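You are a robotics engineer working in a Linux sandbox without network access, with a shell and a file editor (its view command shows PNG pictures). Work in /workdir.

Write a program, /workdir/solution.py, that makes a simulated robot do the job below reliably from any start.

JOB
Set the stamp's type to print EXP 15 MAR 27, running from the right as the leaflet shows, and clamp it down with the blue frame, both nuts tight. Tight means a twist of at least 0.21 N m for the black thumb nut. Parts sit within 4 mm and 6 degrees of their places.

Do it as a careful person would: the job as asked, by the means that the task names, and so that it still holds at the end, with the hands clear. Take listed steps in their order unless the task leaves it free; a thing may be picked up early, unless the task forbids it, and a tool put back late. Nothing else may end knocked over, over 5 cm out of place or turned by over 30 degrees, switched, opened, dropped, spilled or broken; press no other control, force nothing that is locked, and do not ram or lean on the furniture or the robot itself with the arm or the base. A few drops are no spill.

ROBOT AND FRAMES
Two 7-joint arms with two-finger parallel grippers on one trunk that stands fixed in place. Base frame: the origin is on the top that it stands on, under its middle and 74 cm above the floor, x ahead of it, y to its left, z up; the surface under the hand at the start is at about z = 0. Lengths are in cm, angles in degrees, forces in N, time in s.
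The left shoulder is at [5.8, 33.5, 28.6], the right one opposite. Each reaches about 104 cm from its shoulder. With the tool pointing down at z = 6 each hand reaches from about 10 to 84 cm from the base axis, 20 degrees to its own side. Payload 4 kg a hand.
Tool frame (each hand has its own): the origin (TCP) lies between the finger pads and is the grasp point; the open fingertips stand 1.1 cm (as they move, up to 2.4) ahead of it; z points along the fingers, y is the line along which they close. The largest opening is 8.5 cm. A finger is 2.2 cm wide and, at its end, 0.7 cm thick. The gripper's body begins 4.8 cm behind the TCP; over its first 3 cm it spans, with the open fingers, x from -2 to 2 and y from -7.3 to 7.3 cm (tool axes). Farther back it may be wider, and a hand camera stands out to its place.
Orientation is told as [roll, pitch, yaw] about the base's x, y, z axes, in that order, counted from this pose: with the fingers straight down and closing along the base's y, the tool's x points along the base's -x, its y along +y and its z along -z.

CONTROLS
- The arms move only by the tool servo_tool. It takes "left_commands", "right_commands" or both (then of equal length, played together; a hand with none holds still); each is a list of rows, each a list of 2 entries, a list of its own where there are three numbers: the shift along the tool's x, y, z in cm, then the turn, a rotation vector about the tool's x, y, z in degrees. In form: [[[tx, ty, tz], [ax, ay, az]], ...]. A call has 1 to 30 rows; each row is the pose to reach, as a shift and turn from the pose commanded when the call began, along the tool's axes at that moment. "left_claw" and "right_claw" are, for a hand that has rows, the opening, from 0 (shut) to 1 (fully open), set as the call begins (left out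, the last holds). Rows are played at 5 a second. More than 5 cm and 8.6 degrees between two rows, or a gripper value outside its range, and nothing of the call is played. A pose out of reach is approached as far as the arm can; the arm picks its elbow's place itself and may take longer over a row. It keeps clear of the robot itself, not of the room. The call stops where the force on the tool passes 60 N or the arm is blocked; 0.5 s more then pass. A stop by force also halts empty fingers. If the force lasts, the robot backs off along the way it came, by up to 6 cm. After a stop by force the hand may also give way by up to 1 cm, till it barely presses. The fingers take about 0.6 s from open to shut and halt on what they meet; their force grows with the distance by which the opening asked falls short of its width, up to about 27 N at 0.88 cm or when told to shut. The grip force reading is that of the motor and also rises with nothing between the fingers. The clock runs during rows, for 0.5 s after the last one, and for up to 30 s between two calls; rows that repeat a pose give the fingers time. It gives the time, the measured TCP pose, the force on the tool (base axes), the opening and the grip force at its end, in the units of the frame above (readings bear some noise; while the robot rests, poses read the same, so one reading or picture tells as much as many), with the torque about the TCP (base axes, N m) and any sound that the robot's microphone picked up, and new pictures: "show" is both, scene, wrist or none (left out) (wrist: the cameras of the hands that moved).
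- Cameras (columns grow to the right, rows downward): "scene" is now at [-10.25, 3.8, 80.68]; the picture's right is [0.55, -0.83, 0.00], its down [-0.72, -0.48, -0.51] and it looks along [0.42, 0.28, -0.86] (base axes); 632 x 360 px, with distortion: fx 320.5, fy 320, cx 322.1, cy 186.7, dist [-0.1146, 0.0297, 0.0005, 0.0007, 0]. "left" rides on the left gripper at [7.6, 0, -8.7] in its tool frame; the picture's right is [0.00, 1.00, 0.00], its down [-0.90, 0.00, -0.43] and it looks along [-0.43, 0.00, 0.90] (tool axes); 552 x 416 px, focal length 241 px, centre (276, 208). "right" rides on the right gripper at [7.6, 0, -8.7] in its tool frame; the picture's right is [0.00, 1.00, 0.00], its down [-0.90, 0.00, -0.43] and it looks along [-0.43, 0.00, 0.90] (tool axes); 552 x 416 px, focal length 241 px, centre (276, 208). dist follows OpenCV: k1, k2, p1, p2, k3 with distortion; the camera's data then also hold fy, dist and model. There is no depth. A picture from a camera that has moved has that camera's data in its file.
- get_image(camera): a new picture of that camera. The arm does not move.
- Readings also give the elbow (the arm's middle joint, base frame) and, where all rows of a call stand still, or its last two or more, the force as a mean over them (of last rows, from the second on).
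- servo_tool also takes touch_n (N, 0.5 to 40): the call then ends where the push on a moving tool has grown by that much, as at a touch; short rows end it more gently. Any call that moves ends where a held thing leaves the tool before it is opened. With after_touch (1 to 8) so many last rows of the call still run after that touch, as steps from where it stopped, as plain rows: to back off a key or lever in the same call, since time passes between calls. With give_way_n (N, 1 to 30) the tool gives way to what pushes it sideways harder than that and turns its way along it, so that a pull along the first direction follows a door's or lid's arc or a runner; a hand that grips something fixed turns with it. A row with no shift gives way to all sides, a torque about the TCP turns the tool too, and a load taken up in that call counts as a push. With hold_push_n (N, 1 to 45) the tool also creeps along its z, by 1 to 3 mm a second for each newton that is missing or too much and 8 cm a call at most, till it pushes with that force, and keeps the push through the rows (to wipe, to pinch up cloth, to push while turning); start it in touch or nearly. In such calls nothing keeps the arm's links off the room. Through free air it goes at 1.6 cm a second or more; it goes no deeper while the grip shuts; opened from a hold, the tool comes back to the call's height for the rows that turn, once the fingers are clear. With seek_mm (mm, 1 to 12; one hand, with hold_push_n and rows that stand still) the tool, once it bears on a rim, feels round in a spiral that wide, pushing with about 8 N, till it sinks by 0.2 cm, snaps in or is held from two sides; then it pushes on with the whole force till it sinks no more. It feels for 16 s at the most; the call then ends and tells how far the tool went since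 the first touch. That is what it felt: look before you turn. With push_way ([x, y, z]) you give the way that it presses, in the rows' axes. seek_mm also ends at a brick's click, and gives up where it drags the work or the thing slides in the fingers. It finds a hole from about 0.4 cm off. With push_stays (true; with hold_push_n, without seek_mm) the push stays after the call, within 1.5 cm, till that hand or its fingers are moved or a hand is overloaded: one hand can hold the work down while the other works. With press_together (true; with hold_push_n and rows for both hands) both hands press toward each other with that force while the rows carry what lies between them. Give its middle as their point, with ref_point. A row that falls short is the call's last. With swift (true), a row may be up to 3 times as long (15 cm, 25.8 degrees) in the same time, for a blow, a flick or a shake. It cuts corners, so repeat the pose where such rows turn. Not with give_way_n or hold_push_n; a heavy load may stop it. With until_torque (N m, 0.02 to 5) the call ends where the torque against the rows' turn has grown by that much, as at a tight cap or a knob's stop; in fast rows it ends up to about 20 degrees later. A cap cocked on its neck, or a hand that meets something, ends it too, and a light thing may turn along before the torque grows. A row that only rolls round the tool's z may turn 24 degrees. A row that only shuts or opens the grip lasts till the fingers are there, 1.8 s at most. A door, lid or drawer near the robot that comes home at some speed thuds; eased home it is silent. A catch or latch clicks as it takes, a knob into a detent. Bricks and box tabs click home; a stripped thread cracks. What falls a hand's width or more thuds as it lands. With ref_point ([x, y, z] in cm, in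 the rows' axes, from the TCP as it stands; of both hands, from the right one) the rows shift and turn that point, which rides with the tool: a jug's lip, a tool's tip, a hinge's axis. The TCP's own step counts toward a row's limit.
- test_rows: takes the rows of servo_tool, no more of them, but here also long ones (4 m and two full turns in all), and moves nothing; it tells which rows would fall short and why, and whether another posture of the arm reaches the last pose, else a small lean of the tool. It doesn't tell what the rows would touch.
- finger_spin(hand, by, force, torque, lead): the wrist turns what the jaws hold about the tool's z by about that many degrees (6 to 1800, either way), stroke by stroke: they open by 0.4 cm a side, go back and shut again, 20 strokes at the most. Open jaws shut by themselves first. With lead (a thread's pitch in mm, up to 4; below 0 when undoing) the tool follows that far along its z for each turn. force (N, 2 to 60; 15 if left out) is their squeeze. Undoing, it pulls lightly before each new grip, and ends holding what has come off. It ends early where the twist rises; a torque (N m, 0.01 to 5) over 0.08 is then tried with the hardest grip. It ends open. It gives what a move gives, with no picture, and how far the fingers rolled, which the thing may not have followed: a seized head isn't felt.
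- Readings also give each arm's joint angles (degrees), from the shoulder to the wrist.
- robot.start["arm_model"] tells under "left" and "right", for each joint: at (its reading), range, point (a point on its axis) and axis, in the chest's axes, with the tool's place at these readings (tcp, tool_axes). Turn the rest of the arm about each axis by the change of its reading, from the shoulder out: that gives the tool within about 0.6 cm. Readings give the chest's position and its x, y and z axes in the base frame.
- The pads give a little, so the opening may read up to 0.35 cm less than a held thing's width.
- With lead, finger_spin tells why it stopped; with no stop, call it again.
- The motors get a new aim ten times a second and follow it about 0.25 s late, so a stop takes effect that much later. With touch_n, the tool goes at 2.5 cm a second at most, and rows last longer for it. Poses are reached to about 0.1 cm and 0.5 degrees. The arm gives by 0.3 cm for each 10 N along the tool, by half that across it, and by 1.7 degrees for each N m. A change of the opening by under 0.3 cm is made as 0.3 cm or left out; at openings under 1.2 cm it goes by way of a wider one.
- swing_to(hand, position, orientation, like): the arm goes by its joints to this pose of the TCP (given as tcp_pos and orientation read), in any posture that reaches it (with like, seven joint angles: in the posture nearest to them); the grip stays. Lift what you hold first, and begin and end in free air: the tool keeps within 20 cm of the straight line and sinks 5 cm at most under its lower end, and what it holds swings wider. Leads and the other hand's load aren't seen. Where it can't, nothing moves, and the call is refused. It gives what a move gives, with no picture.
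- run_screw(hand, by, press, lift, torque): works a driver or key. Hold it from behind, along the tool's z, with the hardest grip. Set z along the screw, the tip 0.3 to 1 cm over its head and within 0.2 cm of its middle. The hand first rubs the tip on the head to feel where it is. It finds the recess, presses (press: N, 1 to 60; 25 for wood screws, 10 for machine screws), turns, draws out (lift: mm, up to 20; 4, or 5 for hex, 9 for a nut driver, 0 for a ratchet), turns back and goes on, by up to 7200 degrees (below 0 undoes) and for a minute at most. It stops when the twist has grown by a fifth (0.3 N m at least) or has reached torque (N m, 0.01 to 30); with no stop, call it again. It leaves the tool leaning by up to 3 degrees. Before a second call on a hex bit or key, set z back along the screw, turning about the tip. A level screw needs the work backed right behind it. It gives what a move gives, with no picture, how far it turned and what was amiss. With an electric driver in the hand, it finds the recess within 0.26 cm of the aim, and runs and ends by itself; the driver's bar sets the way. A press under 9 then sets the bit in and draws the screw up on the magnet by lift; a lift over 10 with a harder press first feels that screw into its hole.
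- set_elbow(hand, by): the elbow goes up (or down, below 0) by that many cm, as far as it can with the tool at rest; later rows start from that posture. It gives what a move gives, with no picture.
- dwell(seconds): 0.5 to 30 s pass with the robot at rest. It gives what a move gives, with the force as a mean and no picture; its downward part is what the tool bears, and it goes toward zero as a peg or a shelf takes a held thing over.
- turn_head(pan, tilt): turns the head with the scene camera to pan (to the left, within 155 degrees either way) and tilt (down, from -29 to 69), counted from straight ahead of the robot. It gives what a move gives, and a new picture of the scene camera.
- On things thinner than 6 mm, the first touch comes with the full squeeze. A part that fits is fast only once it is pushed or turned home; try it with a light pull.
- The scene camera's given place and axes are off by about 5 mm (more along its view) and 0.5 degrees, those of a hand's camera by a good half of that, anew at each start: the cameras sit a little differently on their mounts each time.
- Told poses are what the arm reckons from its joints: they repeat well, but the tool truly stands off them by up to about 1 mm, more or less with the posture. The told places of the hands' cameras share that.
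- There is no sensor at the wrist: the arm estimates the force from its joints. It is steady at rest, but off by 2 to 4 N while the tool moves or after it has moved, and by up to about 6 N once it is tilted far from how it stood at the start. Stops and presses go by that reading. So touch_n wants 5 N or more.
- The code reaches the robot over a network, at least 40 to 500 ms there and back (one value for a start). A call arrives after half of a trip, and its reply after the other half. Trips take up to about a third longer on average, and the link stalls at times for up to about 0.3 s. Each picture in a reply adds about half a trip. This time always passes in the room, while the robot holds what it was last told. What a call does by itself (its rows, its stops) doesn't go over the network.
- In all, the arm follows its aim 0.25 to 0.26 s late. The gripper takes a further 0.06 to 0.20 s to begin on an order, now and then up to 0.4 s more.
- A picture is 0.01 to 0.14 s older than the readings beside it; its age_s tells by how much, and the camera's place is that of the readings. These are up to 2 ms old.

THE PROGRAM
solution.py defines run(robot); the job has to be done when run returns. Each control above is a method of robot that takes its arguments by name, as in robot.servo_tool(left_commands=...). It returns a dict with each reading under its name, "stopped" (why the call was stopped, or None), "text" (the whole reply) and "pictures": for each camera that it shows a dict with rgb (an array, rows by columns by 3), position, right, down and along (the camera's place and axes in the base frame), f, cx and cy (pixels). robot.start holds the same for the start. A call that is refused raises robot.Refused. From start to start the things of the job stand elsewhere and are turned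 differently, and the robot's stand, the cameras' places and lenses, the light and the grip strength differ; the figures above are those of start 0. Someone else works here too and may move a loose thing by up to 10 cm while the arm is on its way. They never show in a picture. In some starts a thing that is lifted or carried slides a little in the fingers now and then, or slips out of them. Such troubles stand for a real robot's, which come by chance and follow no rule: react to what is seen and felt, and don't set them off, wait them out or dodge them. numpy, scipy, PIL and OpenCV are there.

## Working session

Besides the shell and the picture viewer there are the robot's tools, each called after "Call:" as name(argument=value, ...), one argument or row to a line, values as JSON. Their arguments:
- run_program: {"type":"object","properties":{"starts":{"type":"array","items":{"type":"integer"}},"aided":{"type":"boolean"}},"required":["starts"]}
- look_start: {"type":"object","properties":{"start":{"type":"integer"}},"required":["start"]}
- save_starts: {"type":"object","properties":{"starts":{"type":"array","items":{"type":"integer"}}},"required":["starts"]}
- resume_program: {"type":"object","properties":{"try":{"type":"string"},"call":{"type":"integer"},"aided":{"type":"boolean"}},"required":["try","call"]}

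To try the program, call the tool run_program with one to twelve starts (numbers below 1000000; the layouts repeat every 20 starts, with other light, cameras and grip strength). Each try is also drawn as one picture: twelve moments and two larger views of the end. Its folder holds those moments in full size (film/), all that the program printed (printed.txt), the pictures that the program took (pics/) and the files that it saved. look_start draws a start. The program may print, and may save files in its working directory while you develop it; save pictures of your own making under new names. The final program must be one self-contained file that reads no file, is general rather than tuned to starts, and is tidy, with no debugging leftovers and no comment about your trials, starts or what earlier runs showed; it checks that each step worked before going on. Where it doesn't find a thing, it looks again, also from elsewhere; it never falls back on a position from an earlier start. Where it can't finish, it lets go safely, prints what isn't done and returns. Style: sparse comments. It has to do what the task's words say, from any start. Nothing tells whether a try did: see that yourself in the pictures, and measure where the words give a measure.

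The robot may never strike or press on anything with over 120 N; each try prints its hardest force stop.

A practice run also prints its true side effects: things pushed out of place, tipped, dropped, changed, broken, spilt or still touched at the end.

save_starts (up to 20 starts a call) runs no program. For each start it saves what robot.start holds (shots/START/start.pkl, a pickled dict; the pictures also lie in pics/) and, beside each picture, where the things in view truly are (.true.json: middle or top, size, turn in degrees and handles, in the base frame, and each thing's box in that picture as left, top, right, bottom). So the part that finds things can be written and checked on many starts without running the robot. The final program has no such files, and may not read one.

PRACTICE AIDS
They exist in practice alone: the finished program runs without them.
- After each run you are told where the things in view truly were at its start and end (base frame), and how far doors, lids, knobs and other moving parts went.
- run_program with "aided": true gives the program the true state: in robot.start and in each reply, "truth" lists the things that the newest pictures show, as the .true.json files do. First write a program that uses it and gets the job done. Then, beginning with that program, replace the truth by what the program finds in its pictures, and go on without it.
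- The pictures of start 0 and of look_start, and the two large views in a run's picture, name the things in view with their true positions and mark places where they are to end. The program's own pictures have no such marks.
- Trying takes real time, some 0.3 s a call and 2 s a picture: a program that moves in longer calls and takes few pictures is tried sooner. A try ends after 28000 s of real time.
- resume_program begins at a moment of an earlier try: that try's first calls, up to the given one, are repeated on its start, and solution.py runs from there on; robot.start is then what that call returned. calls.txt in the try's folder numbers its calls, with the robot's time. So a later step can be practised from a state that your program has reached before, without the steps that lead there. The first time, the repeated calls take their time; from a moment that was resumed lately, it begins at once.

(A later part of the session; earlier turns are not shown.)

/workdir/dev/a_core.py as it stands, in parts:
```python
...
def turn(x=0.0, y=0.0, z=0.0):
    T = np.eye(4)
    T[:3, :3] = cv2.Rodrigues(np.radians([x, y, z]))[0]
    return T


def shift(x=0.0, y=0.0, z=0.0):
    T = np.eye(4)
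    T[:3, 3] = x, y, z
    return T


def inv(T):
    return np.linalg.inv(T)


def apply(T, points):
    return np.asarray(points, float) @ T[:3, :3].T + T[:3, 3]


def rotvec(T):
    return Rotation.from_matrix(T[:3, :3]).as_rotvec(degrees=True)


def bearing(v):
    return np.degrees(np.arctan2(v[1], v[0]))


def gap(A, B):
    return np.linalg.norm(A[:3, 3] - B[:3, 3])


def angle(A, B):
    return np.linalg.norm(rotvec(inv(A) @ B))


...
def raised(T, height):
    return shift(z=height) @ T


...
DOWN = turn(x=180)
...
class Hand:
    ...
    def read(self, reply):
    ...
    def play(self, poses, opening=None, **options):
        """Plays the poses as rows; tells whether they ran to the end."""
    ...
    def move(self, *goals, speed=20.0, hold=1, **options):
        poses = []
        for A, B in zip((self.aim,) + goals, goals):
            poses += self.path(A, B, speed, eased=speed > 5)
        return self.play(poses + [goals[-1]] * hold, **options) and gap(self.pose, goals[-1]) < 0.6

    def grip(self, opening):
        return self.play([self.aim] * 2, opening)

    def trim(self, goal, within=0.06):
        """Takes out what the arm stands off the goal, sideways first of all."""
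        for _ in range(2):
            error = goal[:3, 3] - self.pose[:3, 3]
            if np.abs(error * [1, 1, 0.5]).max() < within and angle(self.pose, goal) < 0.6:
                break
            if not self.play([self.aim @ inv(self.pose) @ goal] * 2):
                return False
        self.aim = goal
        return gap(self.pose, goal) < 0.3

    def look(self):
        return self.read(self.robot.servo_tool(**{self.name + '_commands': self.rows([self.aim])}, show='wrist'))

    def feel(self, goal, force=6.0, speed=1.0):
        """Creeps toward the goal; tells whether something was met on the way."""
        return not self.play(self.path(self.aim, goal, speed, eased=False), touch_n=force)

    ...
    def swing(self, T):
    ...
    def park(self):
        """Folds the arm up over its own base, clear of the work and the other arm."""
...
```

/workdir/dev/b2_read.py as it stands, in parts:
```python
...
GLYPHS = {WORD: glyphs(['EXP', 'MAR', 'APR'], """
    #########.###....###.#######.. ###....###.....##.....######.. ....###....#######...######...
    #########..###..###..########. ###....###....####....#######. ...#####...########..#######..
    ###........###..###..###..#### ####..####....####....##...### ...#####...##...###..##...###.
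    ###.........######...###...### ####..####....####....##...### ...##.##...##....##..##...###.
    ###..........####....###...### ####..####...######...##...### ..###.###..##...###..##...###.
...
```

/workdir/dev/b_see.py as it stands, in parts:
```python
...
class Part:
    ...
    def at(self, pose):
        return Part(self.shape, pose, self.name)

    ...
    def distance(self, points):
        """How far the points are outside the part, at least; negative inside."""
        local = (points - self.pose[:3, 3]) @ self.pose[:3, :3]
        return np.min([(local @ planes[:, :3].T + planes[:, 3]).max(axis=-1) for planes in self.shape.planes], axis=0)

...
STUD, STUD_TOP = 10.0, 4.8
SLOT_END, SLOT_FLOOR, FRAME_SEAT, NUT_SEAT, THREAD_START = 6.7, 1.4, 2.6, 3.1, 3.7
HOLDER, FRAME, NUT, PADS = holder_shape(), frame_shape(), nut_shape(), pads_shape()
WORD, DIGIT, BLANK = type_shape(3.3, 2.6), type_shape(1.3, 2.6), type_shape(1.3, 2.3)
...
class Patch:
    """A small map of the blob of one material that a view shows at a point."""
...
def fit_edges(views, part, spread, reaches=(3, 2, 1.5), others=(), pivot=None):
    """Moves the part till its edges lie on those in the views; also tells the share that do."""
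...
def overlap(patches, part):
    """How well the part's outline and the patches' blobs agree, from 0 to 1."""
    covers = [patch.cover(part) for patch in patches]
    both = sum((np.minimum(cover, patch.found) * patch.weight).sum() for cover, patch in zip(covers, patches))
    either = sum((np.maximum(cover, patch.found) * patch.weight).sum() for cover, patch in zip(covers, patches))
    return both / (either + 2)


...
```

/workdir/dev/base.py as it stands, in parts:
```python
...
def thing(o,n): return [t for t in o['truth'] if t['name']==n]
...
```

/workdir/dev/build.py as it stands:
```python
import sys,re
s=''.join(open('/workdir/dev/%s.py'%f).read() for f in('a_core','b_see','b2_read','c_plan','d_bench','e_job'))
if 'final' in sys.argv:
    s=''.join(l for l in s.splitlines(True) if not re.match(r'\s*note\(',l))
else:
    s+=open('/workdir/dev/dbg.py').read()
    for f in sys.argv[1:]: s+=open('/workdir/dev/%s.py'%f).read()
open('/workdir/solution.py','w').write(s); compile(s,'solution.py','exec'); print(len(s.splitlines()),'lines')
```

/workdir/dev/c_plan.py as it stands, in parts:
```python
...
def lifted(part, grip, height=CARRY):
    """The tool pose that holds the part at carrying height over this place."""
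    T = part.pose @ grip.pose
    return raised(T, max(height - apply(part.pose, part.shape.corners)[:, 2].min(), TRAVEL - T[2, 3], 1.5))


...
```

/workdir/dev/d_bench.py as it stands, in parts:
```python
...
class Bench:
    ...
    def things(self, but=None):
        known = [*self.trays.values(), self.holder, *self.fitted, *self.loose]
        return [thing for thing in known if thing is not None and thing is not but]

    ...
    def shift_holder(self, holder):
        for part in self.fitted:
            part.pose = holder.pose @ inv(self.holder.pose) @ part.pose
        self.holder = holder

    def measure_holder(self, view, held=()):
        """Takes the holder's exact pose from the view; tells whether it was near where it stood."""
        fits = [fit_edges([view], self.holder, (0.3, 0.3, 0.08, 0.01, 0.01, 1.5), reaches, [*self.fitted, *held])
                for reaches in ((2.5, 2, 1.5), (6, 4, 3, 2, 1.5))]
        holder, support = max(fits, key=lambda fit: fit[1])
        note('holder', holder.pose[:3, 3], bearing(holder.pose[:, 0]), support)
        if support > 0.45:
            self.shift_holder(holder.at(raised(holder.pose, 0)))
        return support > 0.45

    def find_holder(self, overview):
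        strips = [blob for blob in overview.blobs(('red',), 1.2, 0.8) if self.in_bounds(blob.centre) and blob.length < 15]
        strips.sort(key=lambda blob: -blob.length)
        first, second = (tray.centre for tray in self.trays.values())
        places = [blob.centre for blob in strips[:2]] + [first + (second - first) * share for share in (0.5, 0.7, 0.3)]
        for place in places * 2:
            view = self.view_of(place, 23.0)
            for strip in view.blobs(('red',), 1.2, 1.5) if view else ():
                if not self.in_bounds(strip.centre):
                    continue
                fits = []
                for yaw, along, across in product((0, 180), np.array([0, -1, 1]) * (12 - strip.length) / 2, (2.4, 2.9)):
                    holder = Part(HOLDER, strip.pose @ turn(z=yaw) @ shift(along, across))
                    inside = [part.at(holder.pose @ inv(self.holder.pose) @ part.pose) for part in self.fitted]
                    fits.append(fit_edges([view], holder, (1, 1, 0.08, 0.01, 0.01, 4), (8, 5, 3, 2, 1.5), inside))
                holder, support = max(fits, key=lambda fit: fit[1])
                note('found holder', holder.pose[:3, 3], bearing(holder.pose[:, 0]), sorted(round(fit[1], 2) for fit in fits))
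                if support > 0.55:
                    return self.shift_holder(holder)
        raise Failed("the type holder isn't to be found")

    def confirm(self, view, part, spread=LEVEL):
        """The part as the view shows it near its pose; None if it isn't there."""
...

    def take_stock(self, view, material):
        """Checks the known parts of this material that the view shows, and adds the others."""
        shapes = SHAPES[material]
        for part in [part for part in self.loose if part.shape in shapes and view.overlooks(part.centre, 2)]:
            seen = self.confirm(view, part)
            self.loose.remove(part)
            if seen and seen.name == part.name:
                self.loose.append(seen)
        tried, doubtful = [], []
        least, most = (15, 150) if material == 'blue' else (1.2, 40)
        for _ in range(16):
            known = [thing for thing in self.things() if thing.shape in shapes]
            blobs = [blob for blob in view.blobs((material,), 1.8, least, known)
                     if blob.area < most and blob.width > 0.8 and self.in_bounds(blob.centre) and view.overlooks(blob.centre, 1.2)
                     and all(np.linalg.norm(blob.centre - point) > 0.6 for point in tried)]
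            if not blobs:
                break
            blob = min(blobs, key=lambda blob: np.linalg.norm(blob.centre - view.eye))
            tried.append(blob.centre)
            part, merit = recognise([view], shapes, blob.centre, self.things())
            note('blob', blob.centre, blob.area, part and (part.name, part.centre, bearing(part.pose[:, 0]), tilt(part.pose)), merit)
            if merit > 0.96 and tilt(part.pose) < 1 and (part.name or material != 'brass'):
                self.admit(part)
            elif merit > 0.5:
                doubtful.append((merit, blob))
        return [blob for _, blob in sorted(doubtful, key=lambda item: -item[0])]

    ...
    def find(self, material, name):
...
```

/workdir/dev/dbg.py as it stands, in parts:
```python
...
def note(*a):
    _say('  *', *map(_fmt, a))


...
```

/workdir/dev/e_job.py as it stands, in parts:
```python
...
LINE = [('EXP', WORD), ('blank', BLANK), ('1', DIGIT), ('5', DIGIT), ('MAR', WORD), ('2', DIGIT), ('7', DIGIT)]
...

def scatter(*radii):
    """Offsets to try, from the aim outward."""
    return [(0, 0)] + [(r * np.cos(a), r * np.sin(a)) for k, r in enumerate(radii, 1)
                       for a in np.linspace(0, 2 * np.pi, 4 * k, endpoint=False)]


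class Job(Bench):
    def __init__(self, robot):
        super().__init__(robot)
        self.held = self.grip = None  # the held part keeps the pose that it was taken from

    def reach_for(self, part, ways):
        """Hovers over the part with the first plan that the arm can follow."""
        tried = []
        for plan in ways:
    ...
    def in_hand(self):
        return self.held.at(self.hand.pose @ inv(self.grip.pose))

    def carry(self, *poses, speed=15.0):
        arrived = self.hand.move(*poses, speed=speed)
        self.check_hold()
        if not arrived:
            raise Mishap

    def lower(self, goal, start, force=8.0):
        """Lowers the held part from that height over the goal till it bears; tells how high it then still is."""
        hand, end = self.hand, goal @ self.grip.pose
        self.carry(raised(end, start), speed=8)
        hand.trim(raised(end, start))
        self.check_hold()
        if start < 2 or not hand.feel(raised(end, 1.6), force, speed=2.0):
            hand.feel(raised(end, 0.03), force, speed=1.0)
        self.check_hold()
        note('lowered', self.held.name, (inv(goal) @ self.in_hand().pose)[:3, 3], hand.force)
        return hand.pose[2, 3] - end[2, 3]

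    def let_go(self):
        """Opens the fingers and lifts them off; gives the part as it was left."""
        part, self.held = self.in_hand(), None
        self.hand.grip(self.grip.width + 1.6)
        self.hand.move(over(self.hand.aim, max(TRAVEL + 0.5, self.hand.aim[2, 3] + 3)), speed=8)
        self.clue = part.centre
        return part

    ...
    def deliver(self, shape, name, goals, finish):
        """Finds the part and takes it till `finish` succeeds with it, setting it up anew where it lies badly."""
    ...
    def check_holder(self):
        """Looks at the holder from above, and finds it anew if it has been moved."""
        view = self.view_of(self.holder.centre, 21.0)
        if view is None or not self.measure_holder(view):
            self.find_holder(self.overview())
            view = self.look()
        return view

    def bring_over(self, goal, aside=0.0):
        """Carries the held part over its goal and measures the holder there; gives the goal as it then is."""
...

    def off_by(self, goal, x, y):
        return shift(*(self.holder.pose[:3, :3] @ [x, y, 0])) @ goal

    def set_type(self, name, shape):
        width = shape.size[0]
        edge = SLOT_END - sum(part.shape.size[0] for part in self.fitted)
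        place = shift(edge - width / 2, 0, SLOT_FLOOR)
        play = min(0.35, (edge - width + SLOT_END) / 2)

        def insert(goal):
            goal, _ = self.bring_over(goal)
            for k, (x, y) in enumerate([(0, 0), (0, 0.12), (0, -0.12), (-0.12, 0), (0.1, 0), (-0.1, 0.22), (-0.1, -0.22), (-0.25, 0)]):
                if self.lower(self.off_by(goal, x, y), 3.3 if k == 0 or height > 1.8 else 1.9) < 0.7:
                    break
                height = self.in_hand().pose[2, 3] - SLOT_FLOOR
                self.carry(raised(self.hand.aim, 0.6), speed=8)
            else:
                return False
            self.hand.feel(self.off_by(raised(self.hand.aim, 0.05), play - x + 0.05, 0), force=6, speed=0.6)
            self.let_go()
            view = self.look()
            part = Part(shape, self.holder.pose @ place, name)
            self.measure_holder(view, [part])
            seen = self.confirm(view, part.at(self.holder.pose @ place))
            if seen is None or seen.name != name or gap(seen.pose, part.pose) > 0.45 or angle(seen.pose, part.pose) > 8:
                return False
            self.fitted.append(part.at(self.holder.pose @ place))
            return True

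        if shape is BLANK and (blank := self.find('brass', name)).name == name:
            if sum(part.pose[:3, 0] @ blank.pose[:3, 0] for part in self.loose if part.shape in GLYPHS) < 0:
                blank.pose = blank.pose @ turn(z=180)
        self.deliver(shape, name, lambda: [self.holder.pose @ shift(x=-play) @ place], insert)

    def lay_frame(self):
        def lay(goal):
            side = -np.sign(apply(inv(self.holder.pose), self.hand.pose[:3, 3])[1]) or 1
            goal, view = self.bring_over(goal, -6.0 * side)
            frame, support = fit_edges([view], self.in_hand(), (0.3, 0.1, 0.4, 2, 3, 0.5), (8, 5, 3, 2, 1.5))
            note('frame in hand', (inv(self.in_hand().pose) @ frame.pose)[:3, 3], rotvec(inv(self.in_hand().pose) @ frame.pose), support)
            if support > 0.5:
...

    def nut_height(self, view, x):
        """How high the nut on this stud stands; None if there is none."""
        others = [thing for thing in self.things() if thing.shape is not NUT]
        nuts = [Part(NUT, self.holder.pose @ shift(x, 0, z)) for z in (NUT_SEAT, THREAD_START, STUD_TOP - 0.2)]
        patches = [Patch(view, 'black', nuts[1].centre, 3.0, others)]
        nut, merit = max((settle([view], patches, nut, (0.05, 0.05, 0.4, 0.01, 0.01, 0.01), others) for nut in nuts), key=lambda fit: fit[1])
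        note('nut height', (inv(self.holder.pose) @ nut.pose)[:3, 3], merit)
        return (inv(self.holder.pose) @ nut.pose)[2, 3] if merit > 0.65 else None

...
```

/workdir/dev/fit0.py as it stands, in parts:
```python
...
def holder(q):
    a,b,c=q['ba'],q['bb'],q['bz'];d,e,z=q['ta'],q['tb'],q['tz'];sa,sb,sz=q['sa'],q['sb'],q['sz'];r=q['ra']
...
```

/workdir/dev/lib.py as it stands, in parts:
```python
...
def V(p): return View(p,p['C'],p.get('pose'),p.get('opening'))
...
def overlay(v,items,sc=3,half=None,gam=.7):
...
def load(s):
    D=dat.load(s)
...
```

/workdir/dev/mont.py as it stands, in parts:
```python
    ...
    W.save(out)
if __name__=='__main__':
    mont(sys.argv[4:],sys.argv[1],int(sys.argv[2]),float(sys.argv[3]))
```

```bash
cd /workdir/runs/016_start1; sed -n '/STEP laying/,/blob .24.87/p' log.txt | cut -c1-200 | grep -v '^  T' | head -60; cat > /workdir/dev/sv.py <<'E'
# sv.py run k1 k2 ... [-h half] : overlay views
import sys,pickle,glob
from lib import *
def views(run):
    d=glob.glob('/workdir/runs/%s*'%run)[0]; D=pickle.load(open(d+'/views.pkl','rb'))
    for p in D: p['rgb']=cv2.imdecode(p['png'],1)
    return D
def parts(p,held=True):
    L=[Part(globals()[s],T,n) for s,T,n in p['things']]
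    if held and p['held']: L.append(Part(globals()[p['held'][0]],p['held'][1],p['held'][2]))
    return L
if __name__=='__main__':
    a=sys.argv[1:]; raw='raw' in a; a=[x for x in a if x!='raw']
    D=views(a[0]); ks=list(map(int,a[1:])); sc=2 if len(ks)<5 else 1
    ims=[cv2.resize(overlay(V(D[k]),[] if raw else parts(D[k]),sc),(552*sc,416*sc)) for k in ks]
    for k,im in zip(ks,ims): cv2.putText(im,str(k),(5,20),0,.7,(255,0,0),2)
    c=min(len(ims),2 if sc==2 else 3)
    while len(ims)%c: ims.append(ims[0]*0)
    cv2.imwrite('/tmp/v.png',np.vstack([np.hstack(ims[i:i+c]) for i in range(0,len(ims),c)])[...,::-1])
E
```

```text
  * STEP laying the frame on
#168 244s servo r [27.0, -30.2, 15.67] [-0.1, -10.0, -108.5] F[-3.0, 0.7, -0.7] o8.53 J[21, 6, 3, 135, 11, 46, 45] E[10, -32, 70] _claw=1.0   
#169 245s servo r [27.01, -30.17, 15.66] [0.0, -10.0, -108.5] F[-3.0, 0.5, -0.7] o8.53 J[21, 6, 3, 135, 11, 46, 45] E[10, -32, 70]  LOOK29  
  * tray blue [27.29 -29.06 0.90] 0.40 0.54
  * blob [27.21 -26.80 1.80] 96.68 (None [27.33 -26.73 2.05] 1.33 0.00) 1.14
  * plan frame left lean 0.00 0.00 width 4.00 6.80 cost 0.00
#170 247s servo r [26.98, -30.1, 19.99] [0.0, -10.0, -108.5] F[-2.4, -0.1, -0.1] o8.53 J[21, 0, 2, 130, 10, 57, 47] E[6, -34, 71]    
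#171 251s swing r [37.46, -38.52, 61.57] [0.3, 30.0, 170.1] F[-1.5, 0.7, 0.3] o8.53 J[-10, -12, 0, 66, 0, 96, 0] E[-3, -32, 70]    
#172 255s swing l [27.3, -26.77, 19.94] [-0.2, 0.2, -178.8] F[1.6, -1.2, 0.9] o8.53 J[70, 50, -1, 48, 1, 82, -72] E[18, 3, 55]    
#174 257s servo l [27.28, -26.7, 8.77] [0.0, -0.2, -178.8] F[1.4, -0.5, 0.1] o6.85 J[70, 56, -1, 58, 1, 66, -72] E[19, 1, 52] _claw=0.8   
#176 258s servo l [27.29, -26.7, 8.79] [0.1, -0.2, -178.8] F[1.4, -0.5, 0.0] o6.85 J[70, 56, -1, 58, 1, 66, -72] E[19, 1, 52]  LOOK30  
  * confirm frame frame [27.37 -26.70 2.05] [0.04 0.03 0.00] 0.49 1.17
#177 259s servo l [27.4, -26.7, 6.41] [0.1, -0.2, -178.3] F[3.6, -1.4, 0.2] o6.85 J[70, 57, -1, 60, 1, 63, -72] E[19, 0, 51]    
#178 260s servo l [27.35, -26.73, 4.3] [0.0, -0.2, -178.3] F[2.9, -0.9, 2.5] o6.85 J[70, 59, -1, 60, 1, 61, -72] E[19, 0, 50] uch_n=8   
#179 261s servo l [27.34, -26.69, 3.76] [0.0, -0.2, -178.3] F[3.0, -2.2, 3.5] o6.85 J[70, 59, -1, 60, 1, 60, -72] E[19, -1, 50] uch_n=8   
#180 263s servo l [27.33, -26.68, 3.76] [0.0, -0.2, -177.9] F[3.9, -2.6, 2.8] o4.00 J[70, 59, -1, 60, 1, 60, -73] E[19, -1, 50] _claw=0.0   
  * gripped 4.00 4.00 [-0.03 -0.02 -0.03]
#181 265s servo l [27.31, -26.69, 8.8] [0.0, -0.2, -177.9] F[1.6, -0.5, 0.1] o4.00 J[70, 56, -1, 58, 1, 66, -73] E[18, 1, 52]    
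#182 269s servo l [30.9, -4.28, 8.65] [0.1, 0.2, 90.2] F[0.2, -1.3, 1.6] o4.00 J[39, 38, -26, 103, 22, 44, 14] E[26, 17, 62]    
#183 270s servo l [30.88, -4.31, 8.72] [0.1, 0.2, 89.7] F[-0.8, -1.0, 1.4] o4.00 J[39, 38, -26, 103, 22, 44, 14] E[26, 18, 62]  LOOK31  
  * holder [25.01 -4.30 0.03] -89.76 0.85
  * frame in hand [-0.02 0.01 -0.07] [-0.61 -0.39 -0.35] 0.72
#184 271s servo l [24.97, -4.34, 8.74] [-0.3, -0.3, 90.5] F[0.7, -1.5, 0.9] o4.00 J[46, 35, -25, 109, 22, 41, 6] E[23, 16, 63]    
#185 272s servo l [24.96, -4.33, 7.32] [-0.3, -0.3, 90.5] F[0.7, 0.2, -0.6] o4.00 J[47, 36, -24, 109, 23, 39, 5] E[23, 15, 63]    
#186 273s servo l [24.86, -4.35, 6.86] [-0.3, -0.3, 90.5] F[1.4, -0.5, -0.3] o4.00 J[47, 37, -24, 110, 24, 38, 4] E[24, 15, 62] uch_n=8.0   
#187 275s servo l [24.91, -4.38, 6.76] [-0.3, -0.2, 90.5] F[1.2, -1.1, 2.0] o4.00 J[47, 37, -24, 110, 24, 38, 4] E[24, 15, 62] uch_n=8.0  stopped in row 3 (left hand): the force on the tool changed by
  * lowered frame [0.08 -0.09 1.50] [1.20 -1.10 2.00]
#188 276s servo l [24.99, -4.3, 7.37] [-0.3, -0.3, 90.5] F[0.3, 0.6, 0.9] o4.00 J[46, 36, -24, 109, 23, 39, 5] E[23, 15, 63]    
#189 276s servo l [25.03, -4.39, 7.32] [-0.8, -0.3, 91.0] F[0.9, 0.3, 1.1] o4.00 J[47, 36, -24, 109, 24, 39, 4] E[23, 15, 63]    
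#190 277s servo l [24.96, -4.49, 7.4] [-0.8, -0.3, 90.5] F[0.5, 1.2, 0.7] o4.00 J[47, 36, -24, 109, 24, 39, 4] E[23, 15, 63]    
#191 278s servo l [24.96, -4.44, 6.84] [-0.8, -0.3, 90.5] F[0.2, 1.6, 0.9] o4.00 J[48, 37, -23, 110, 24, 38, 4] E[23, 15, 62] uch_n=8.0   
#192 280s servo l [24.97, -4.48, 6.75] [-0.8, -0.2, 90.5] F[0.1, 1.9, 1.0] o4.00 J[48, 37, -23, 110, 24, 38, 4] E[23, 15, 62] uch_n=8.0  stopped in row 4 (left hand): the force on the tool changed by 
  * lowered frame [0.03 -0.01 1.49] [0.10 1.90 1.00]
#193 281s servo l [24.94, -4.43, 7.33] [-0.8, -0.3, 90.5] F[0.0, 1.0, -0.7] o4.00 J[47, 36, -24, 109, 24, 39, 4] E[23, 15, 63]    
#194 282s servo l [25.1, -4.28, 7.33] [-0.3, -0.8, 90.5] F[0.0, 0.0, 0.6] o4.00 J[47, 37, -24, 109, 23, 40, 5] E[24, 15, 63]    
#195 283s servo l [25.11, -4.32, 6.89] [-0.3, -0.8, 90.5] F[0.9, 0.8, 0.7] o4.00 J[47, 37, -24, 109, 24, 39, 5] E[24, 15, 62] uch_n=8.0   
#196 285s servo l [25.07, -4.26, 5.24] [-0.3, -0.8, 90.5] F[0.2, 0.7, 1.4] o4.00 J[48, 39, -22, 110, 25, 37, 4] E[24, 14, 62] uch_n=8.0   
  * lowered frame [-0.06 -0.08 -0.02] [0.20 0.70 1.40]
#197 286s servo l [25.07, -4.26, 5.24] [-0.3, -0.8, 90.5] F[0.4, 0.6, 2.3] o5.64 J[48, 39, -22, 110, 25, 37, 4] E[24, 14, 62] _claw=0.66   
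#198 288s servo l [25.07, -4.26, 9.18] [-0.3, -0.8, 90.5] F[1.1, 0.0, 0.7] o5.64 J[46, 35, -25, 108, 22, 43, 6] E[23, 16, 63]    
#200 290s servo l [24.45, -3.23, 15.18] [0.3, -10.4, 120.0] F[1.1, 0.0, 0.3] o8.53 J[49, 32, -20, 96, 10, 64, -13] E[21, 17, 64] _claw=1.0   
#201 291s servo l [24.44, -3.23, 15.16] [0.3, -10.4, 119.9] F[1.1, 0.1, 0.4] o8.53 J[49, 32, -20, 96, 10, 64, -13] E[21, 16, 64]  LOOK32  
  * holder [25.06 -4.35 0.09] -89.68 0.79
  * frame seat [-0.17 -0.07 -0.19 -0.24 0.30 1.47] 0.57
#203 292s servo l [24.45, -3.23, 15.17] [0.3, -10.4, 119.9] F[1.4, 0.0, 0.3] o8.53 J[49, 32, -20, 96, 10, 64, -13] E[21, 17, 64] _claw=1.0   
#204 293s servo l [24.44, -3.24, 15.17] [0.3, -10.4, 119.9] F[1.3, 0.1, 0.4] o8.53 J[49, 32, -20, 96, 10, 64, -13] E[21, 17, 64]  LOOK33  
  * holder [25.06 -4.35 0.13] -89.66 0.75
#206 294s servo l [24.71, -3.5, 15.71] [0.3, -10.4, 119.9] F[0.3, 0.5, 0.3] o8.53 J[49, 32, -20, 96, 10, 65, -12] E[21, 17, 64] _claw=1.0   
#207 295s servo l [24.7, -3.48, 15.69] [0.3, -10.4, 119.9] F[0.2, 0.4, 0.2] o8.53 J[49, 32, -20, 96, 10, 65, -12] E[21, 17, 64]  LOOK34  
  * blob [24.87 -3.84 1.80] 97.92 None 0.00
```

```bash
cd /workdir/dev; python sv.py 016 30 31 32 7
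```

```text
(no output)
```

View /tmp/v.png

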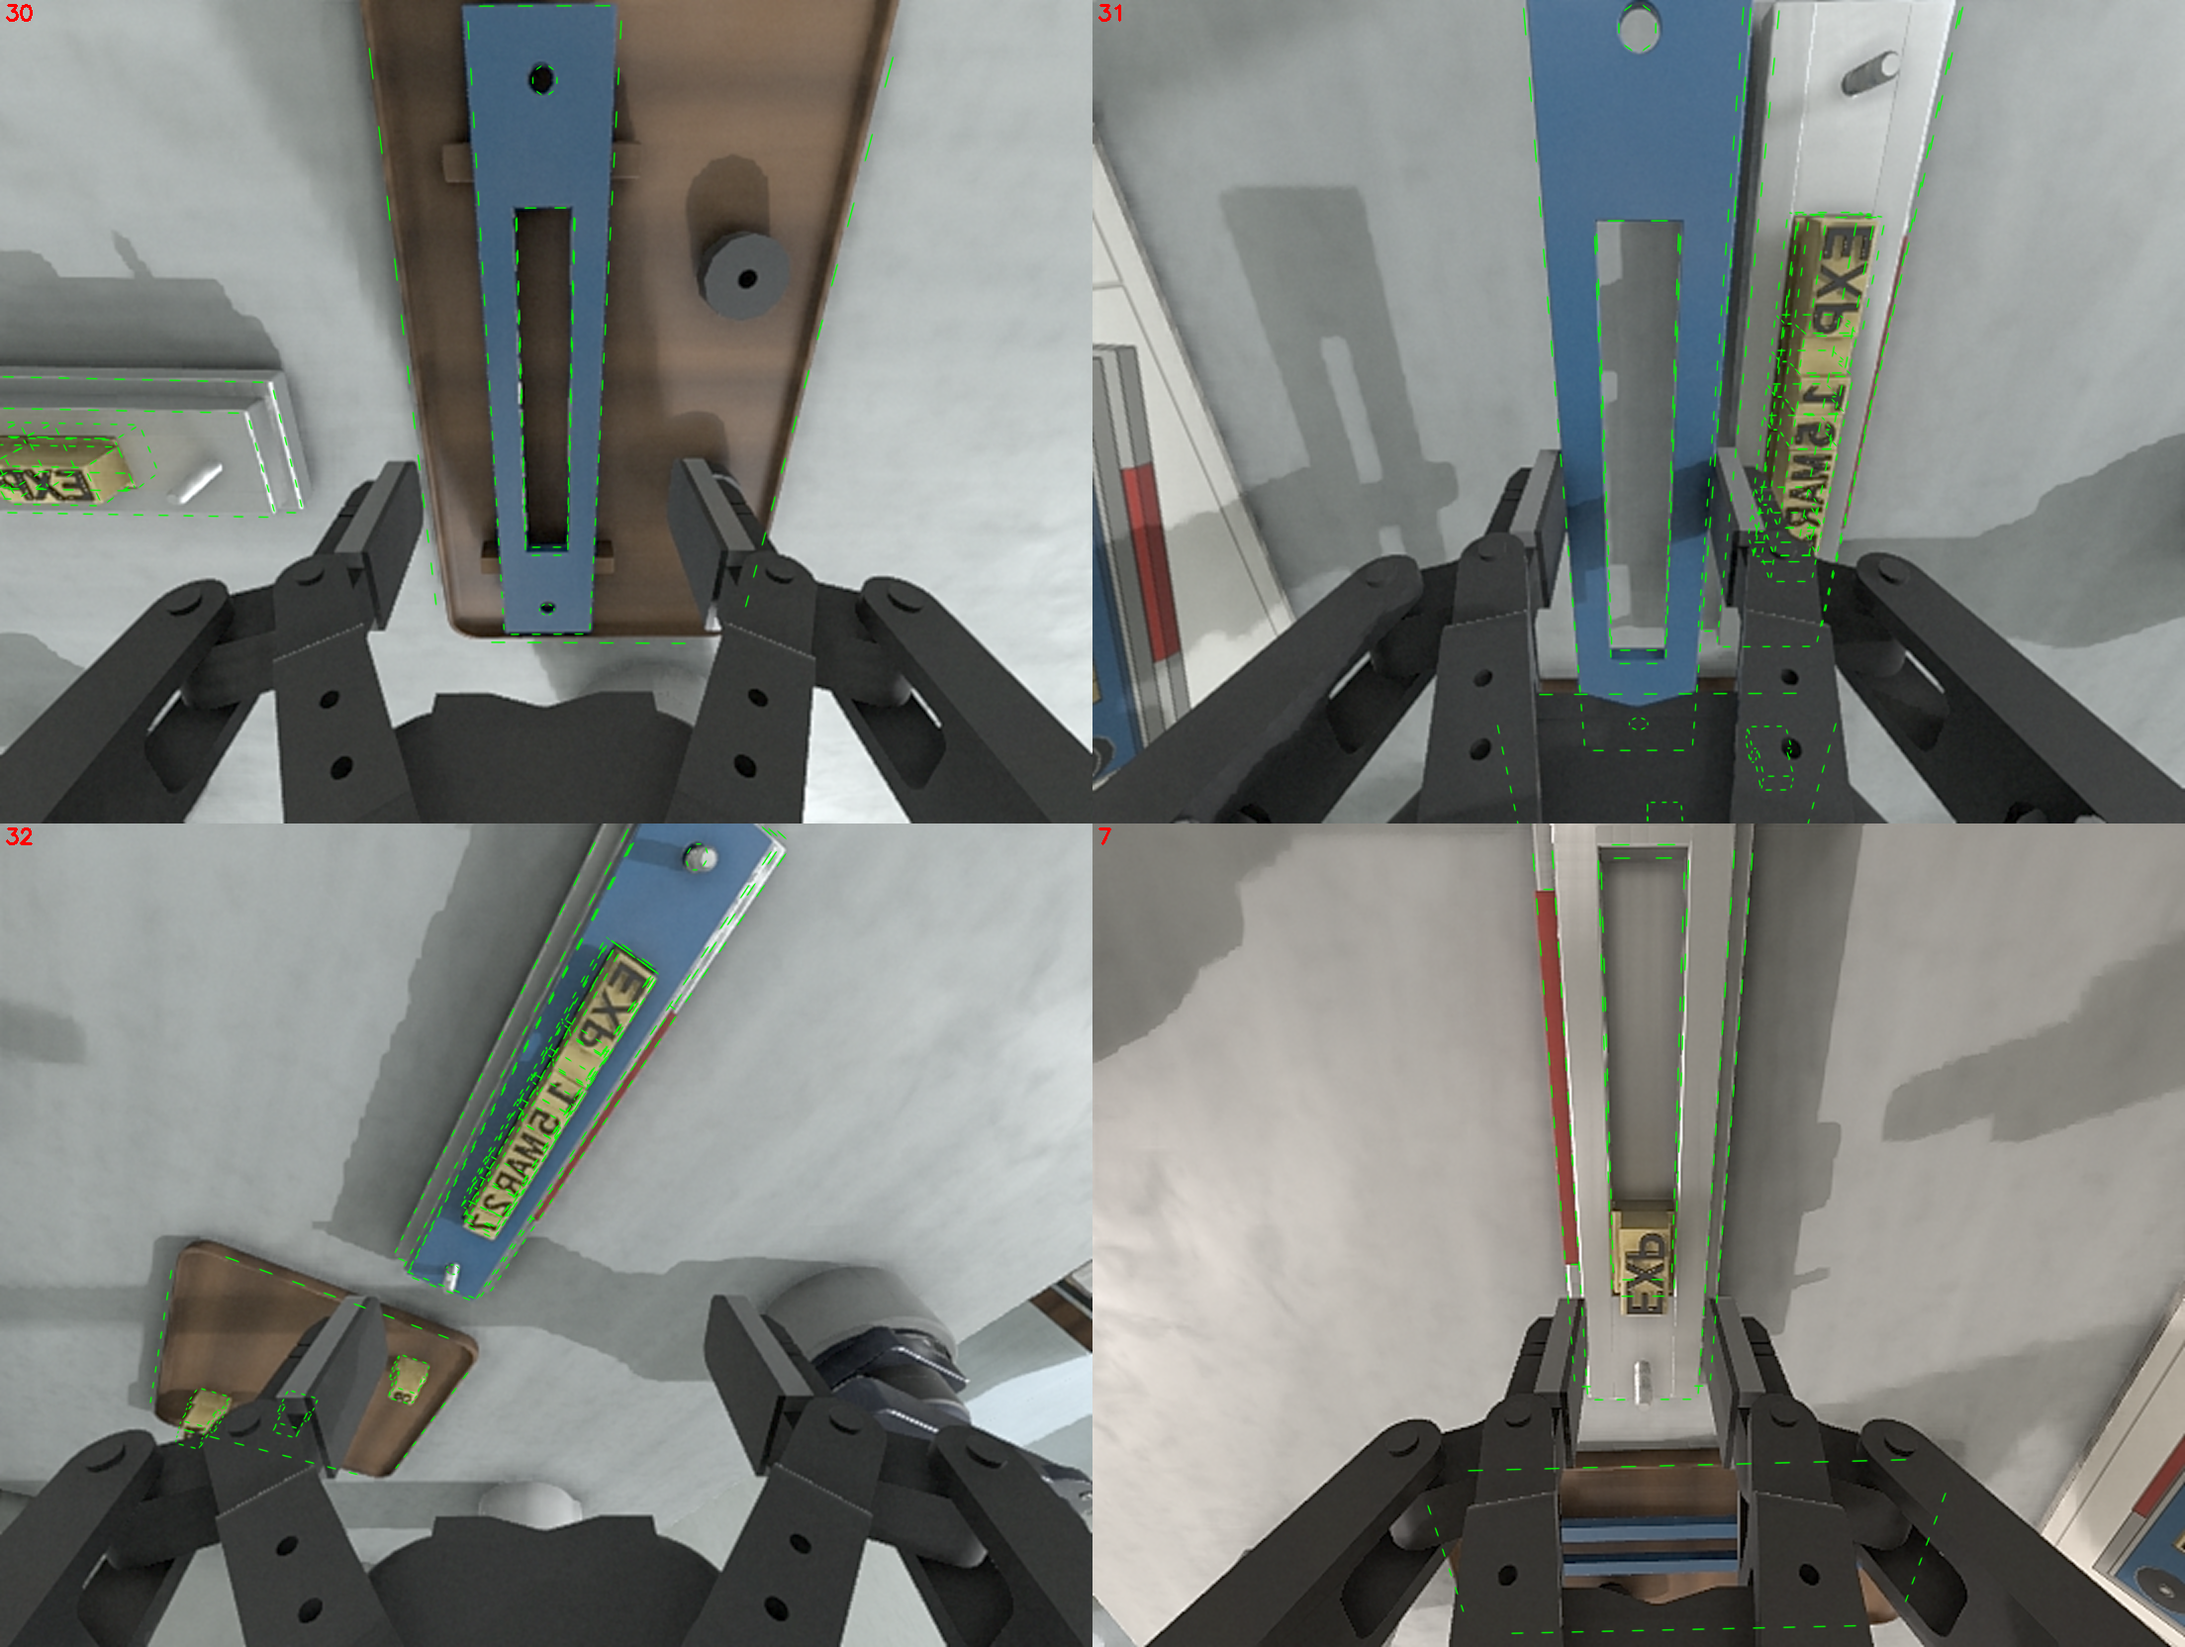

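```bash
cd /workdir/dev; cat > x1.py <<'E'

def run(robot):
    h = Hand(robot, 'left'); r = Hand(robot, 'right'); r.park(); h.park()
    T = shift(25, -4, 20) @ turn(z=-90) @ DOWN
    h.swing(T); h.aim = h.pose; h.move(T); T = raised(T, -8); h.move(T)
    def show(tag):
        print(tag, np.round(h.aim[:3, 3] - T[:3, 3], 2), np.round(h.pose[:3, 3] - T[:3, 3], 2), np.round(rotvec(h.aim @ inv(T)), 2), np.round(rotvec(h.pose @ inv(T)), 2))
    show('start')
    for k in range(3): h.play([h.aim] * 2); show('hold')
    for k in range(1, 9): h.play([T @ turn(z=0.1 * k)] * 2); show('yaw')
    h.play([T] * 2); show('back')
    for k in range(1, 9): h.play([shift(x=0.025 * k) @ T] * 2); show('x')
    h.play([T] * 2); show('back')
    for k in range(1, 5): h.feel(raised(T, -0.4 * k), speed=1.0); show('down')
    h.move(T, speed=8); show('up')
    for k in range(1, 5): h.move(raised(T, -0.4 * k), speed=1.0); show('down2')
    h.play([T @ turn(z=3.2)] * 2); show('yaw3.2'); h.play([T @ turn(z=.2)] * 2); show('yaw.2')
    h.play([T @ turn(z=3), T @ turn(z=0.4), T @ turn(z=0.4)]); show('yaw via')
    h.play([shift(x=.5) @ T, shift(x=.04) @ T, shift(x=.04) @ T]); show('x via')
    h.play([shift(x=.5) @ T, shift(x=.08) @ T, shift(x=.08) @ T]); show('x via')
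E
python build.py x1
```

```text
1688 lines
```

Call:
run_program(
  starts=[1],
  aided=true,
)

```text
start 1: the program ran to its end; ended at 62 s after 44 calls; force stops 0; side effects: none; picture: runs/017_start1/film.png
truly, at the start (base frame, cm): type holder middle [25.0, -4.2, 2.4], turned -90.0 degrees; expiry type middle [35.2, 23.0, 2.0], turned -90.0 degrees; blank type middle [23.6, 23.1, 1.8], turned -90.0 degrees; one type middle [29.4, 20.6, 2.0], turned -90.0 degrees; five type middle [23.6, 28.6, 2.0], turned -90.0 degrees; march type middle [35.2, 16.6, 2.0], turned -90.0 degrees; two type middle [29.4, 15.8, 2.0], turned -90.0 degrees; seven type middle [29.4, 30.2, 2.0], turned -90.0 degrees; clamp frame middle [27.4, -26.7, 2.1], turned 1.0 degrees; black thumb nut middle [23.0, -33.5, 1.3], turned -179.0 degrees; black thumb nut middle [32.0, -33.3, 1.3], turned -179.0 degrees; date stamp leaflet middle [57.9, -9.1, 13.3], turned -91.0 degrees; clamp tray middle [27.4, -29.2, 0.9], turned -89.0 degrees; april type middle [35.2, 29.4, 2.0], turned -90.0 degrees; four type middle [29.4, 25.4, 2.0], turned -90.0 degrees; type tray middle [29.4, 23.0, 0.6], turned -90.0 degrees
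truly, at the end (base frame, cm): type holder middle [25.0, -4.2, 2.4], turned -90.0 degrees; expiry type middle [35.2, 23.0, 2.0], turned -90.0 degrees; blank type middle [23.6, 23.1, 1.8], turned -90.0 degrees; one type middle [29.4, 20.6, 2.0], turned -90.0 degrees; five type middle [23.6, 28.6, 2.0], turned -90.0 degrees; march type middle [35.2, 16.6, 2.0], turned -90.0 degrees; two type middle [29.4, 15.8, 2.0], turned -90.0 degrees; seven type middle [29.4, 30.2, 2.0], turned -90.0 degrees; clamp frame middle [27.4, -26.7, 2.1], turned 1.0 degrees; black thumb nut middle [23.0, -33.5, 1.3], turned -179.0 degrees; black thumb nut middle [32.0, -33.3, 1.3], turned -179.0 degrees; eight type middle [23.6, 17.6, 2.0], turned -90.0 degrees; clamp tray middle [27.4, -29.2, 0.9], turned -89.0 degrees; type tray middle [29.4, 23.0, 0.6], turned -90.0 degrees; four type middle [29.4, 25.4, 2.0], turned -90.0 degrees; date stamp leaflet middle [57.9, -9.1, 13.3], turned -91.0 degrees
start [0. 0. 0.] [ 0.02 -0.01 -0.02] [0. 0. 0.] [ 0.1 -0.1  0.2]
hold [0. 0. 0.] [ 0.03 -0.02  0.01] [0. 0. 0.] [ 0.1 -0.2  0.2]
hold [0. 0. 0.] [ 0.03 -0.02  0.  ] [0. 0. 0.] [ 0.1 -0.2  0.2]
hold [0. 0. 0.] [ 0.03 -0.02  0.01] [0. 0. 0.] [ 0.1 -0.2  0.2]
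yaw [0. 0. 0.] [ 0.03 -0.02  0.  ] [-0.   0.  -0.1] [ 0.1 -0.2  0.2]
yaw [0. 0. 0.] [ 0.03 -0.02  0.  ] [-0.   0.  -0.2] [ 0.1 -0.2  0.2]
yaw [0. 0. 0.] [ 0.03 -0.02  0.  ] [-0.   0.  -0.3] [ 0.1 -0.2 -0.3]
yaw [0. 0. 0.] [ 0.03 -0.01  0.  ] [-0.   0.  -0.4] [ 0.1 -0.2 -0.3]
yaw [0. 0. 0.] [ 0.03 -0.01  0.  ] [-0.   0.  -0.5] [ 0.1 -0.2 -0.3]
yaw [0. 0. 0.] [ 0.03 -0.02  0.  ] [-0.   0.  -0.6] [ 0.1 -0.2 -0.3]
yaw [0. 0. 0.] [ 0.03 -0.02  0.  ] [-0.   0.  -0.7] [ 0.1 -0.2 -0.3]
yaw [0. 0. 0.] [ 0.03 -0.02  0.  ] [-0.   0.  -0.8] [ 0.1 -0.2 -0.8]
back [0. 0. 0.] [ 0.04 -0.01 -0.01] [0. 0. 0.] [ 0.1 -0.2  0.1]
x [0.02 0.   0.  ] [ 0.04 -0.01  0.  ] [0. 0. 0.] [ 0.1 -0.2  0.1]
x [0.05 0.   0.  ] [ 0.04 -0.01 -0.01] [0. 0. 0.] [ 0.1 -0.2  0.1]
x [0.07 0.   0.  ] [ 0.04 -0.01 -0.01] [0. 0. 0.] [ 0.1 -0.2  0.1]
x [0.1 0.  0. ] [ 0.14 -0.01 -0.01] [0. 0. 0.] [ 0.1 -0.1  0.1]
x [0.12 0.   0.  ] [ 0.14 -0.01  0.  ] [0. 0. 0.] [ 0.1 -0.2  0.1]
x [0.15 0.   0.  ] [ 0.14 -0.01  0.  ] [0. 0. 0.] [ 0.1 -0.2  0.1]
x [0.18 0.   0.  ] [ 0.14 -0.01  0.  ] [0. 0. 0.] [ 0.1 -0.2  0.1]
x [0.2 0.  0. ] [ 0.24  0.   -0.02] [0. 0. 0.] [ 0.1 -0.1  0.1]
back [0. 0. 0.] [ 0.02 -0.02 -0.01] [0. 0. 0.] [ 0.1 -0.2  0.1]
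down [ 0.   0.  -0.4] [ 0.06 -0.04 -0.42] [0. 0. 0.] [ 0.1 -0.1  0.1]
down [ 0.   0.  -0.8] [ 0.    0.03 -0.76] [0. 0. 0.] [ 0.1 -0.1  0.1]
down [ 0.   0.  -1.2] [ 0.02  0.03 -1.15] [0. 0. 0.] [ 0.1 -0.2  0.1]
down [ 0.   0.  -1.6] [ 0.04 -0.01 -1.59] [0. 0. 0.] [ 0.1 -0.1  0.1]
up [0. 0. 0.] [-0.01  0.01 -0.01] [0. 0. 0.] [ 0.1 -0.2  0.1]
down2 [ 0.   0.  -0.4] [ 0.02 -0.03 -0.42] [0. 0. 0.] [ 0.1 -0.1  0.1]
down2 [ 0.   0.  -0.8] [ 0.05  0.03 -0.78] [0. 0. 0.] [ 0.1 -0.1  0.1]
down2 [ 0.   0.  -1.2] [ 0.03  0.03 -1.23] [0. 0. 0.] [ 0.1 -0.1  0.1]
down2 [ 0.   0.  -1.6] [ 0.05  0.01 -1.59] [0. 0. 0.] [ 0.1 -0.1  0.1]
yaw3.2 [0. 0. 0.] [0.04 0.02 0.07] [-0.   0.  -3.2] [ 0.09 -0.2  -3.  ]
yaw.2 [0. 0. 0.] [0.06 0.02 0.01] [-0.   0.  -0.2] [ 0.1 -0.2  0.1]
yaw via [0. 0. 0.] [0.03 0.03 0.01] [-0.   0.  -0.4] [-0.  -0.2 -0.3]
x via [0.04 0.   0.  ] [ 0.08  0.03 -0.01] [0. 0. 0.] [ 0.1 -0.2  0.2]
x via [0.08 0.   0.  ] [ 0.09  0.05 -0.01] [0. 0. 0.] [ 0.  -0.3  0.2]
```

```bash
cd /workdir/dev; grep -c lowered ../runs/016_start1/log.txt; grep lowered ../runs/016_start1/log.txt | head -8; python - <<'E'
import re
def sub(f,a,b):
    s=open(f).read(); assert s.count(a)==1,(f,a,s.count(a)); open(f,'w').write(s.replace(a,b))
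sub('a_core.py','''    def trim(self, goal, within=0.06):
        """Takes out what the arm stands off the goal, sideways first of all."""
        for _ in range(2):
            error = goal[:3, 3] - self.pose[:3, 3]
            if np.abs(error * [1, 1, 0.5]).max() < within and angle(self.pose, goal) < 0.6:
                break
            if not self.play([self.aim @ inv(self.pose) @ goal] * 2):
                return False
        self.aim = goal
''','''    def trim(self, goal):
        """Takes out what the arm stands off the goal, sideways first of all."""
        for _ in range(2):
            error = goal[:3, 3] - self.pose[:3, 3]
            if np.abs(error * [1, 1, 0.5]).max() < 0.075:
                break
            if not self.play([shift(*error) @ self.aim] * 2):
                return False
        self.aim = goal
''')
sub('d_bench.py','''        fits = [fit_edges([view], self.holder, (0.3, 0.3, 0.08, 0.01, 0.01, 1.5), reaches, [*self.fitted, *held])
''','''        level = self.holder.at(raised(self.holder.pose, -self.holder.pose[2, 3]))
        fits = [fit_edges([view], level, (0.3, 0.3, 0.08, 0.01, 0.01, 1.5), reaches, [*self.fitted, *held])
''')
sub('d_bench.py','self.shift_holder(holder.at(raised(holder.pose, 0)))','self.shift_holder(holder)')
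sub('d_bench.py','''            tried.append(blob.centre)
            part, merit''','''            tried.append(blob.centre)
            blob.centre = self.perch(view, blob.centre)
            part, merit''')
sub('d_bench.py','''    def take_stock(self, view, material):''','''    def perch(self, view, point):
        """The point, or where its line of sight first nears something higher that a part could lie on."""
        ray = point + np.outer(np.arange(4.0, -0.01, -0.1), (view.eye - point) / (view.eye[2] - point[2]))
        hits = np.flatnonzero(np.min([thing.distance(ray) for thing in self.things()], axis=0) < 0)
        return ray[max(0, hits[0] - 8)] if len(hits) else point

    def take_stock(self, view, material):''')
s=open('e_job.py').read()
a=s.index('def scatter'); b=s.index('class Job')
s=s[:a]+s[b:]
a=s.index('    def off_by'); b=s.index('    def nut_height')
s=s[:a]+'''    def off_by(self, goal, x, y):
        return shift(*(self.holder.pose[:3, :3] @ [x, y, 0])) @ goal

    def seat(self, goal, play, start, within):
        """Lowers the held part into a close fit, each time where that is likeliest after what has blocked it."""
        spots = np.array(list(product(np.arange(-0.45, 0.46, 0.03), repeat=2)))
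        odds = (1 + np.square(spots / 0.17).sum(axis=1)) ** -3

        def fits(offset):
            return np.exp(-np.linalg.norm((spots - offset) / play, axis=1) ** 3)

        for _ in range(12):
            height = self.lower(self.off_by(goal, *max(spots, key=lambda spot: fits(spot) @ odds)), start)
            if height < within:
                return True
            odds *= 1 - 0.85 * fits(((self.in_hand().pose - goal)[:3, 3] @ self.holder.pose[:3, :3])[:2])
            start = min(start, height + 0.7)
            self.carry(raised(self.hand.aim, 0.7), speed=8)
        return False

    def stands_set(self, view, part):
        """Whether the view shows this piece upright in its place in the slot."""
        seen = self.confirm(view, part)
        return seen is not None and seen.name == part.name and gap(seen.pose, part.pose) < 0.5 and angle(seen.pose, part.pose) < 8

    def set_type(self, name, shape):
        width = shape.size[0]
        edge = SLOT_END - sum(part.shape.size[0] for part in self.fitted)
        place = shift(edge - width / 2, 0, SLOT_FLOOR)
        play = min(0.35, (edge - width + SLOT_END) / 2)

        def insert(goal):
            if not self.seat(self.bring_over(goal)[0], (0.2, 0.12), 3.3, 0.7):
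                return False
            short = (inv(self.holder.pose @ place) @ self.in_hand().pose)[0, 3]
            self.hand.feel(self.off_by(raised(self.hand.aim, 0.05), 0.05 - short, 0), force=6, speed=0.6)
            self.let_go()
            view = self.look()
            self.measure_holder(view, [Part(shape, self.holder.pose @ place)])
            part = Part(shape, self.holder.pose @ place, name)
            if done := self.stands_set(view, part):
                self.fitted.append(part)
            return done

        if shape is BLANK and (blank := self.find('brass', name)).name == name:
            if sum(part.pose[:3, 0] @ blank.pose[:3, 0] for part in self.loose if part.shape in GLYPHS) < 0:
                blank.pose = blank.pose @ turn(z=180)
        self.deliver(shape, name, lambda: [self.holder.pose @ shift(x=-play) @ place], insert)

    def lay_frame(self):
        def lay(goal):
            side = np.sign(apply(inv(self.holder.pose), self.hand.pose[:3, 3])[1]) or 1
            goal, view = self.bring_over(goal, 6.0 * side)
            frame, support = fit_edges([view], self.in_hand(), (0.3, 0.1, 0.4, 2, 3, 0.5), (8, 5, 3, 2, 1.5))
            note('frame in hand', (inv(self.in_hand().pose) @ frame.pose)[:3, 3], rotvec(inv(self.in_hand().pose) @ frame.pose), support)
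            if support > 0.5:
                self.grip = self.grip._replace(pose=inv(frame.pose) @ self.hand.pose)
            self.carry(lifted(self.held.at(goal), self.grip))
            if not self.seat(goal, (0.12, 0.1), 2.1, 0.45):
                return False
            self.let_go()
            self.fitted.append(Part(FRAME, self.holder.pose @ shift(z=FRAME_SEAT), 'frame'))
            if not self.frame_seated(self.check_holder()):
                self.fitted.pop()
                return False
            return True

        self.deliver(FRAME, 'frame', lambda: [self.holder.pose @ shift(z=FRAME_SEAT + 0.6) @ turn(z=yaw) for yaw in (0, 180)], lay)

    def frame_seated(self, view):
        """Whether the frame shows on its seat rather than with an end held up."""
        frame = self.fitted[len(LINE)]
        patches = [Patch(view, 'blue', frame.centre, FRAME.radius + 2, self.things(but=frame))]
        ends = list(product((0, 1.1, 2.2), repeat=2))
        agree = [overlap(patches, frame.at(frame.pose @ shift(z=(a + b) / 2) @ turn(y=bearing([2 * STUD, a - b])))) for a, b in ends]
        note('frame seat', np.array(agree))
        return agree[0] > max(0.65, max(agree) - 0.02)

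'''+s[b:]
s=s.replace('''            goal, _ = self.bring_over(goal)
            for offset in scatter(0.13, 0.26):
                if self.lower(self.off_by(goal, *offset), 1.6, force=7.0) < 0.6:
                    break
                self.carry(raised(self.hand.aim, 0.5), speed=8)
            else:
                return False
''','''            if not self.seat(self.bring_over(goal)[0], (0.11, 0.11), 1.6, 0.6):
                return False
''')
s=s.replace("def lower(self, goal, start, force=8.0):","def lower(self, goal, start):").replace("raised(end, 1.6), force, speed=2.0","raised(end, 1.6), force=8, speed=2.0").replace("raised(end, 0.03), force, speed=1.0","raised(end, 0.03), force=7, speed=1.0")
open('e_job.py','w').write(s)
E
python build.py
```

```text
10
  * lowered EXP [-0.04 0.06 -0.04] [-1.50 -3.00 0.20]
  * lowered blank [-0.00 -0.01 0.07] [-0.50 0.30 -0.90]
  * lowered 1 [0.01 0.00 0.06] [-1.90 -0.70 -0.60]
  * lowered 5 [0.08 -0.02 0.20] [-3.20 0.80 4.30]
  * lowered MAR [-0.00 -0.01 0.01] [1.60 -0.80 0.20]
  * lowered 2 [0.04 0.01 -0.01] [-2.20 -0.80 0.10]
  * lowered 7 [-0.00 -0.02 -0.02] [-2.20 0.60 -1.90]
  * lowered frame [0.08 -0.09 1.50] [1.20 -1.10 2.00]
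1678 lines
```

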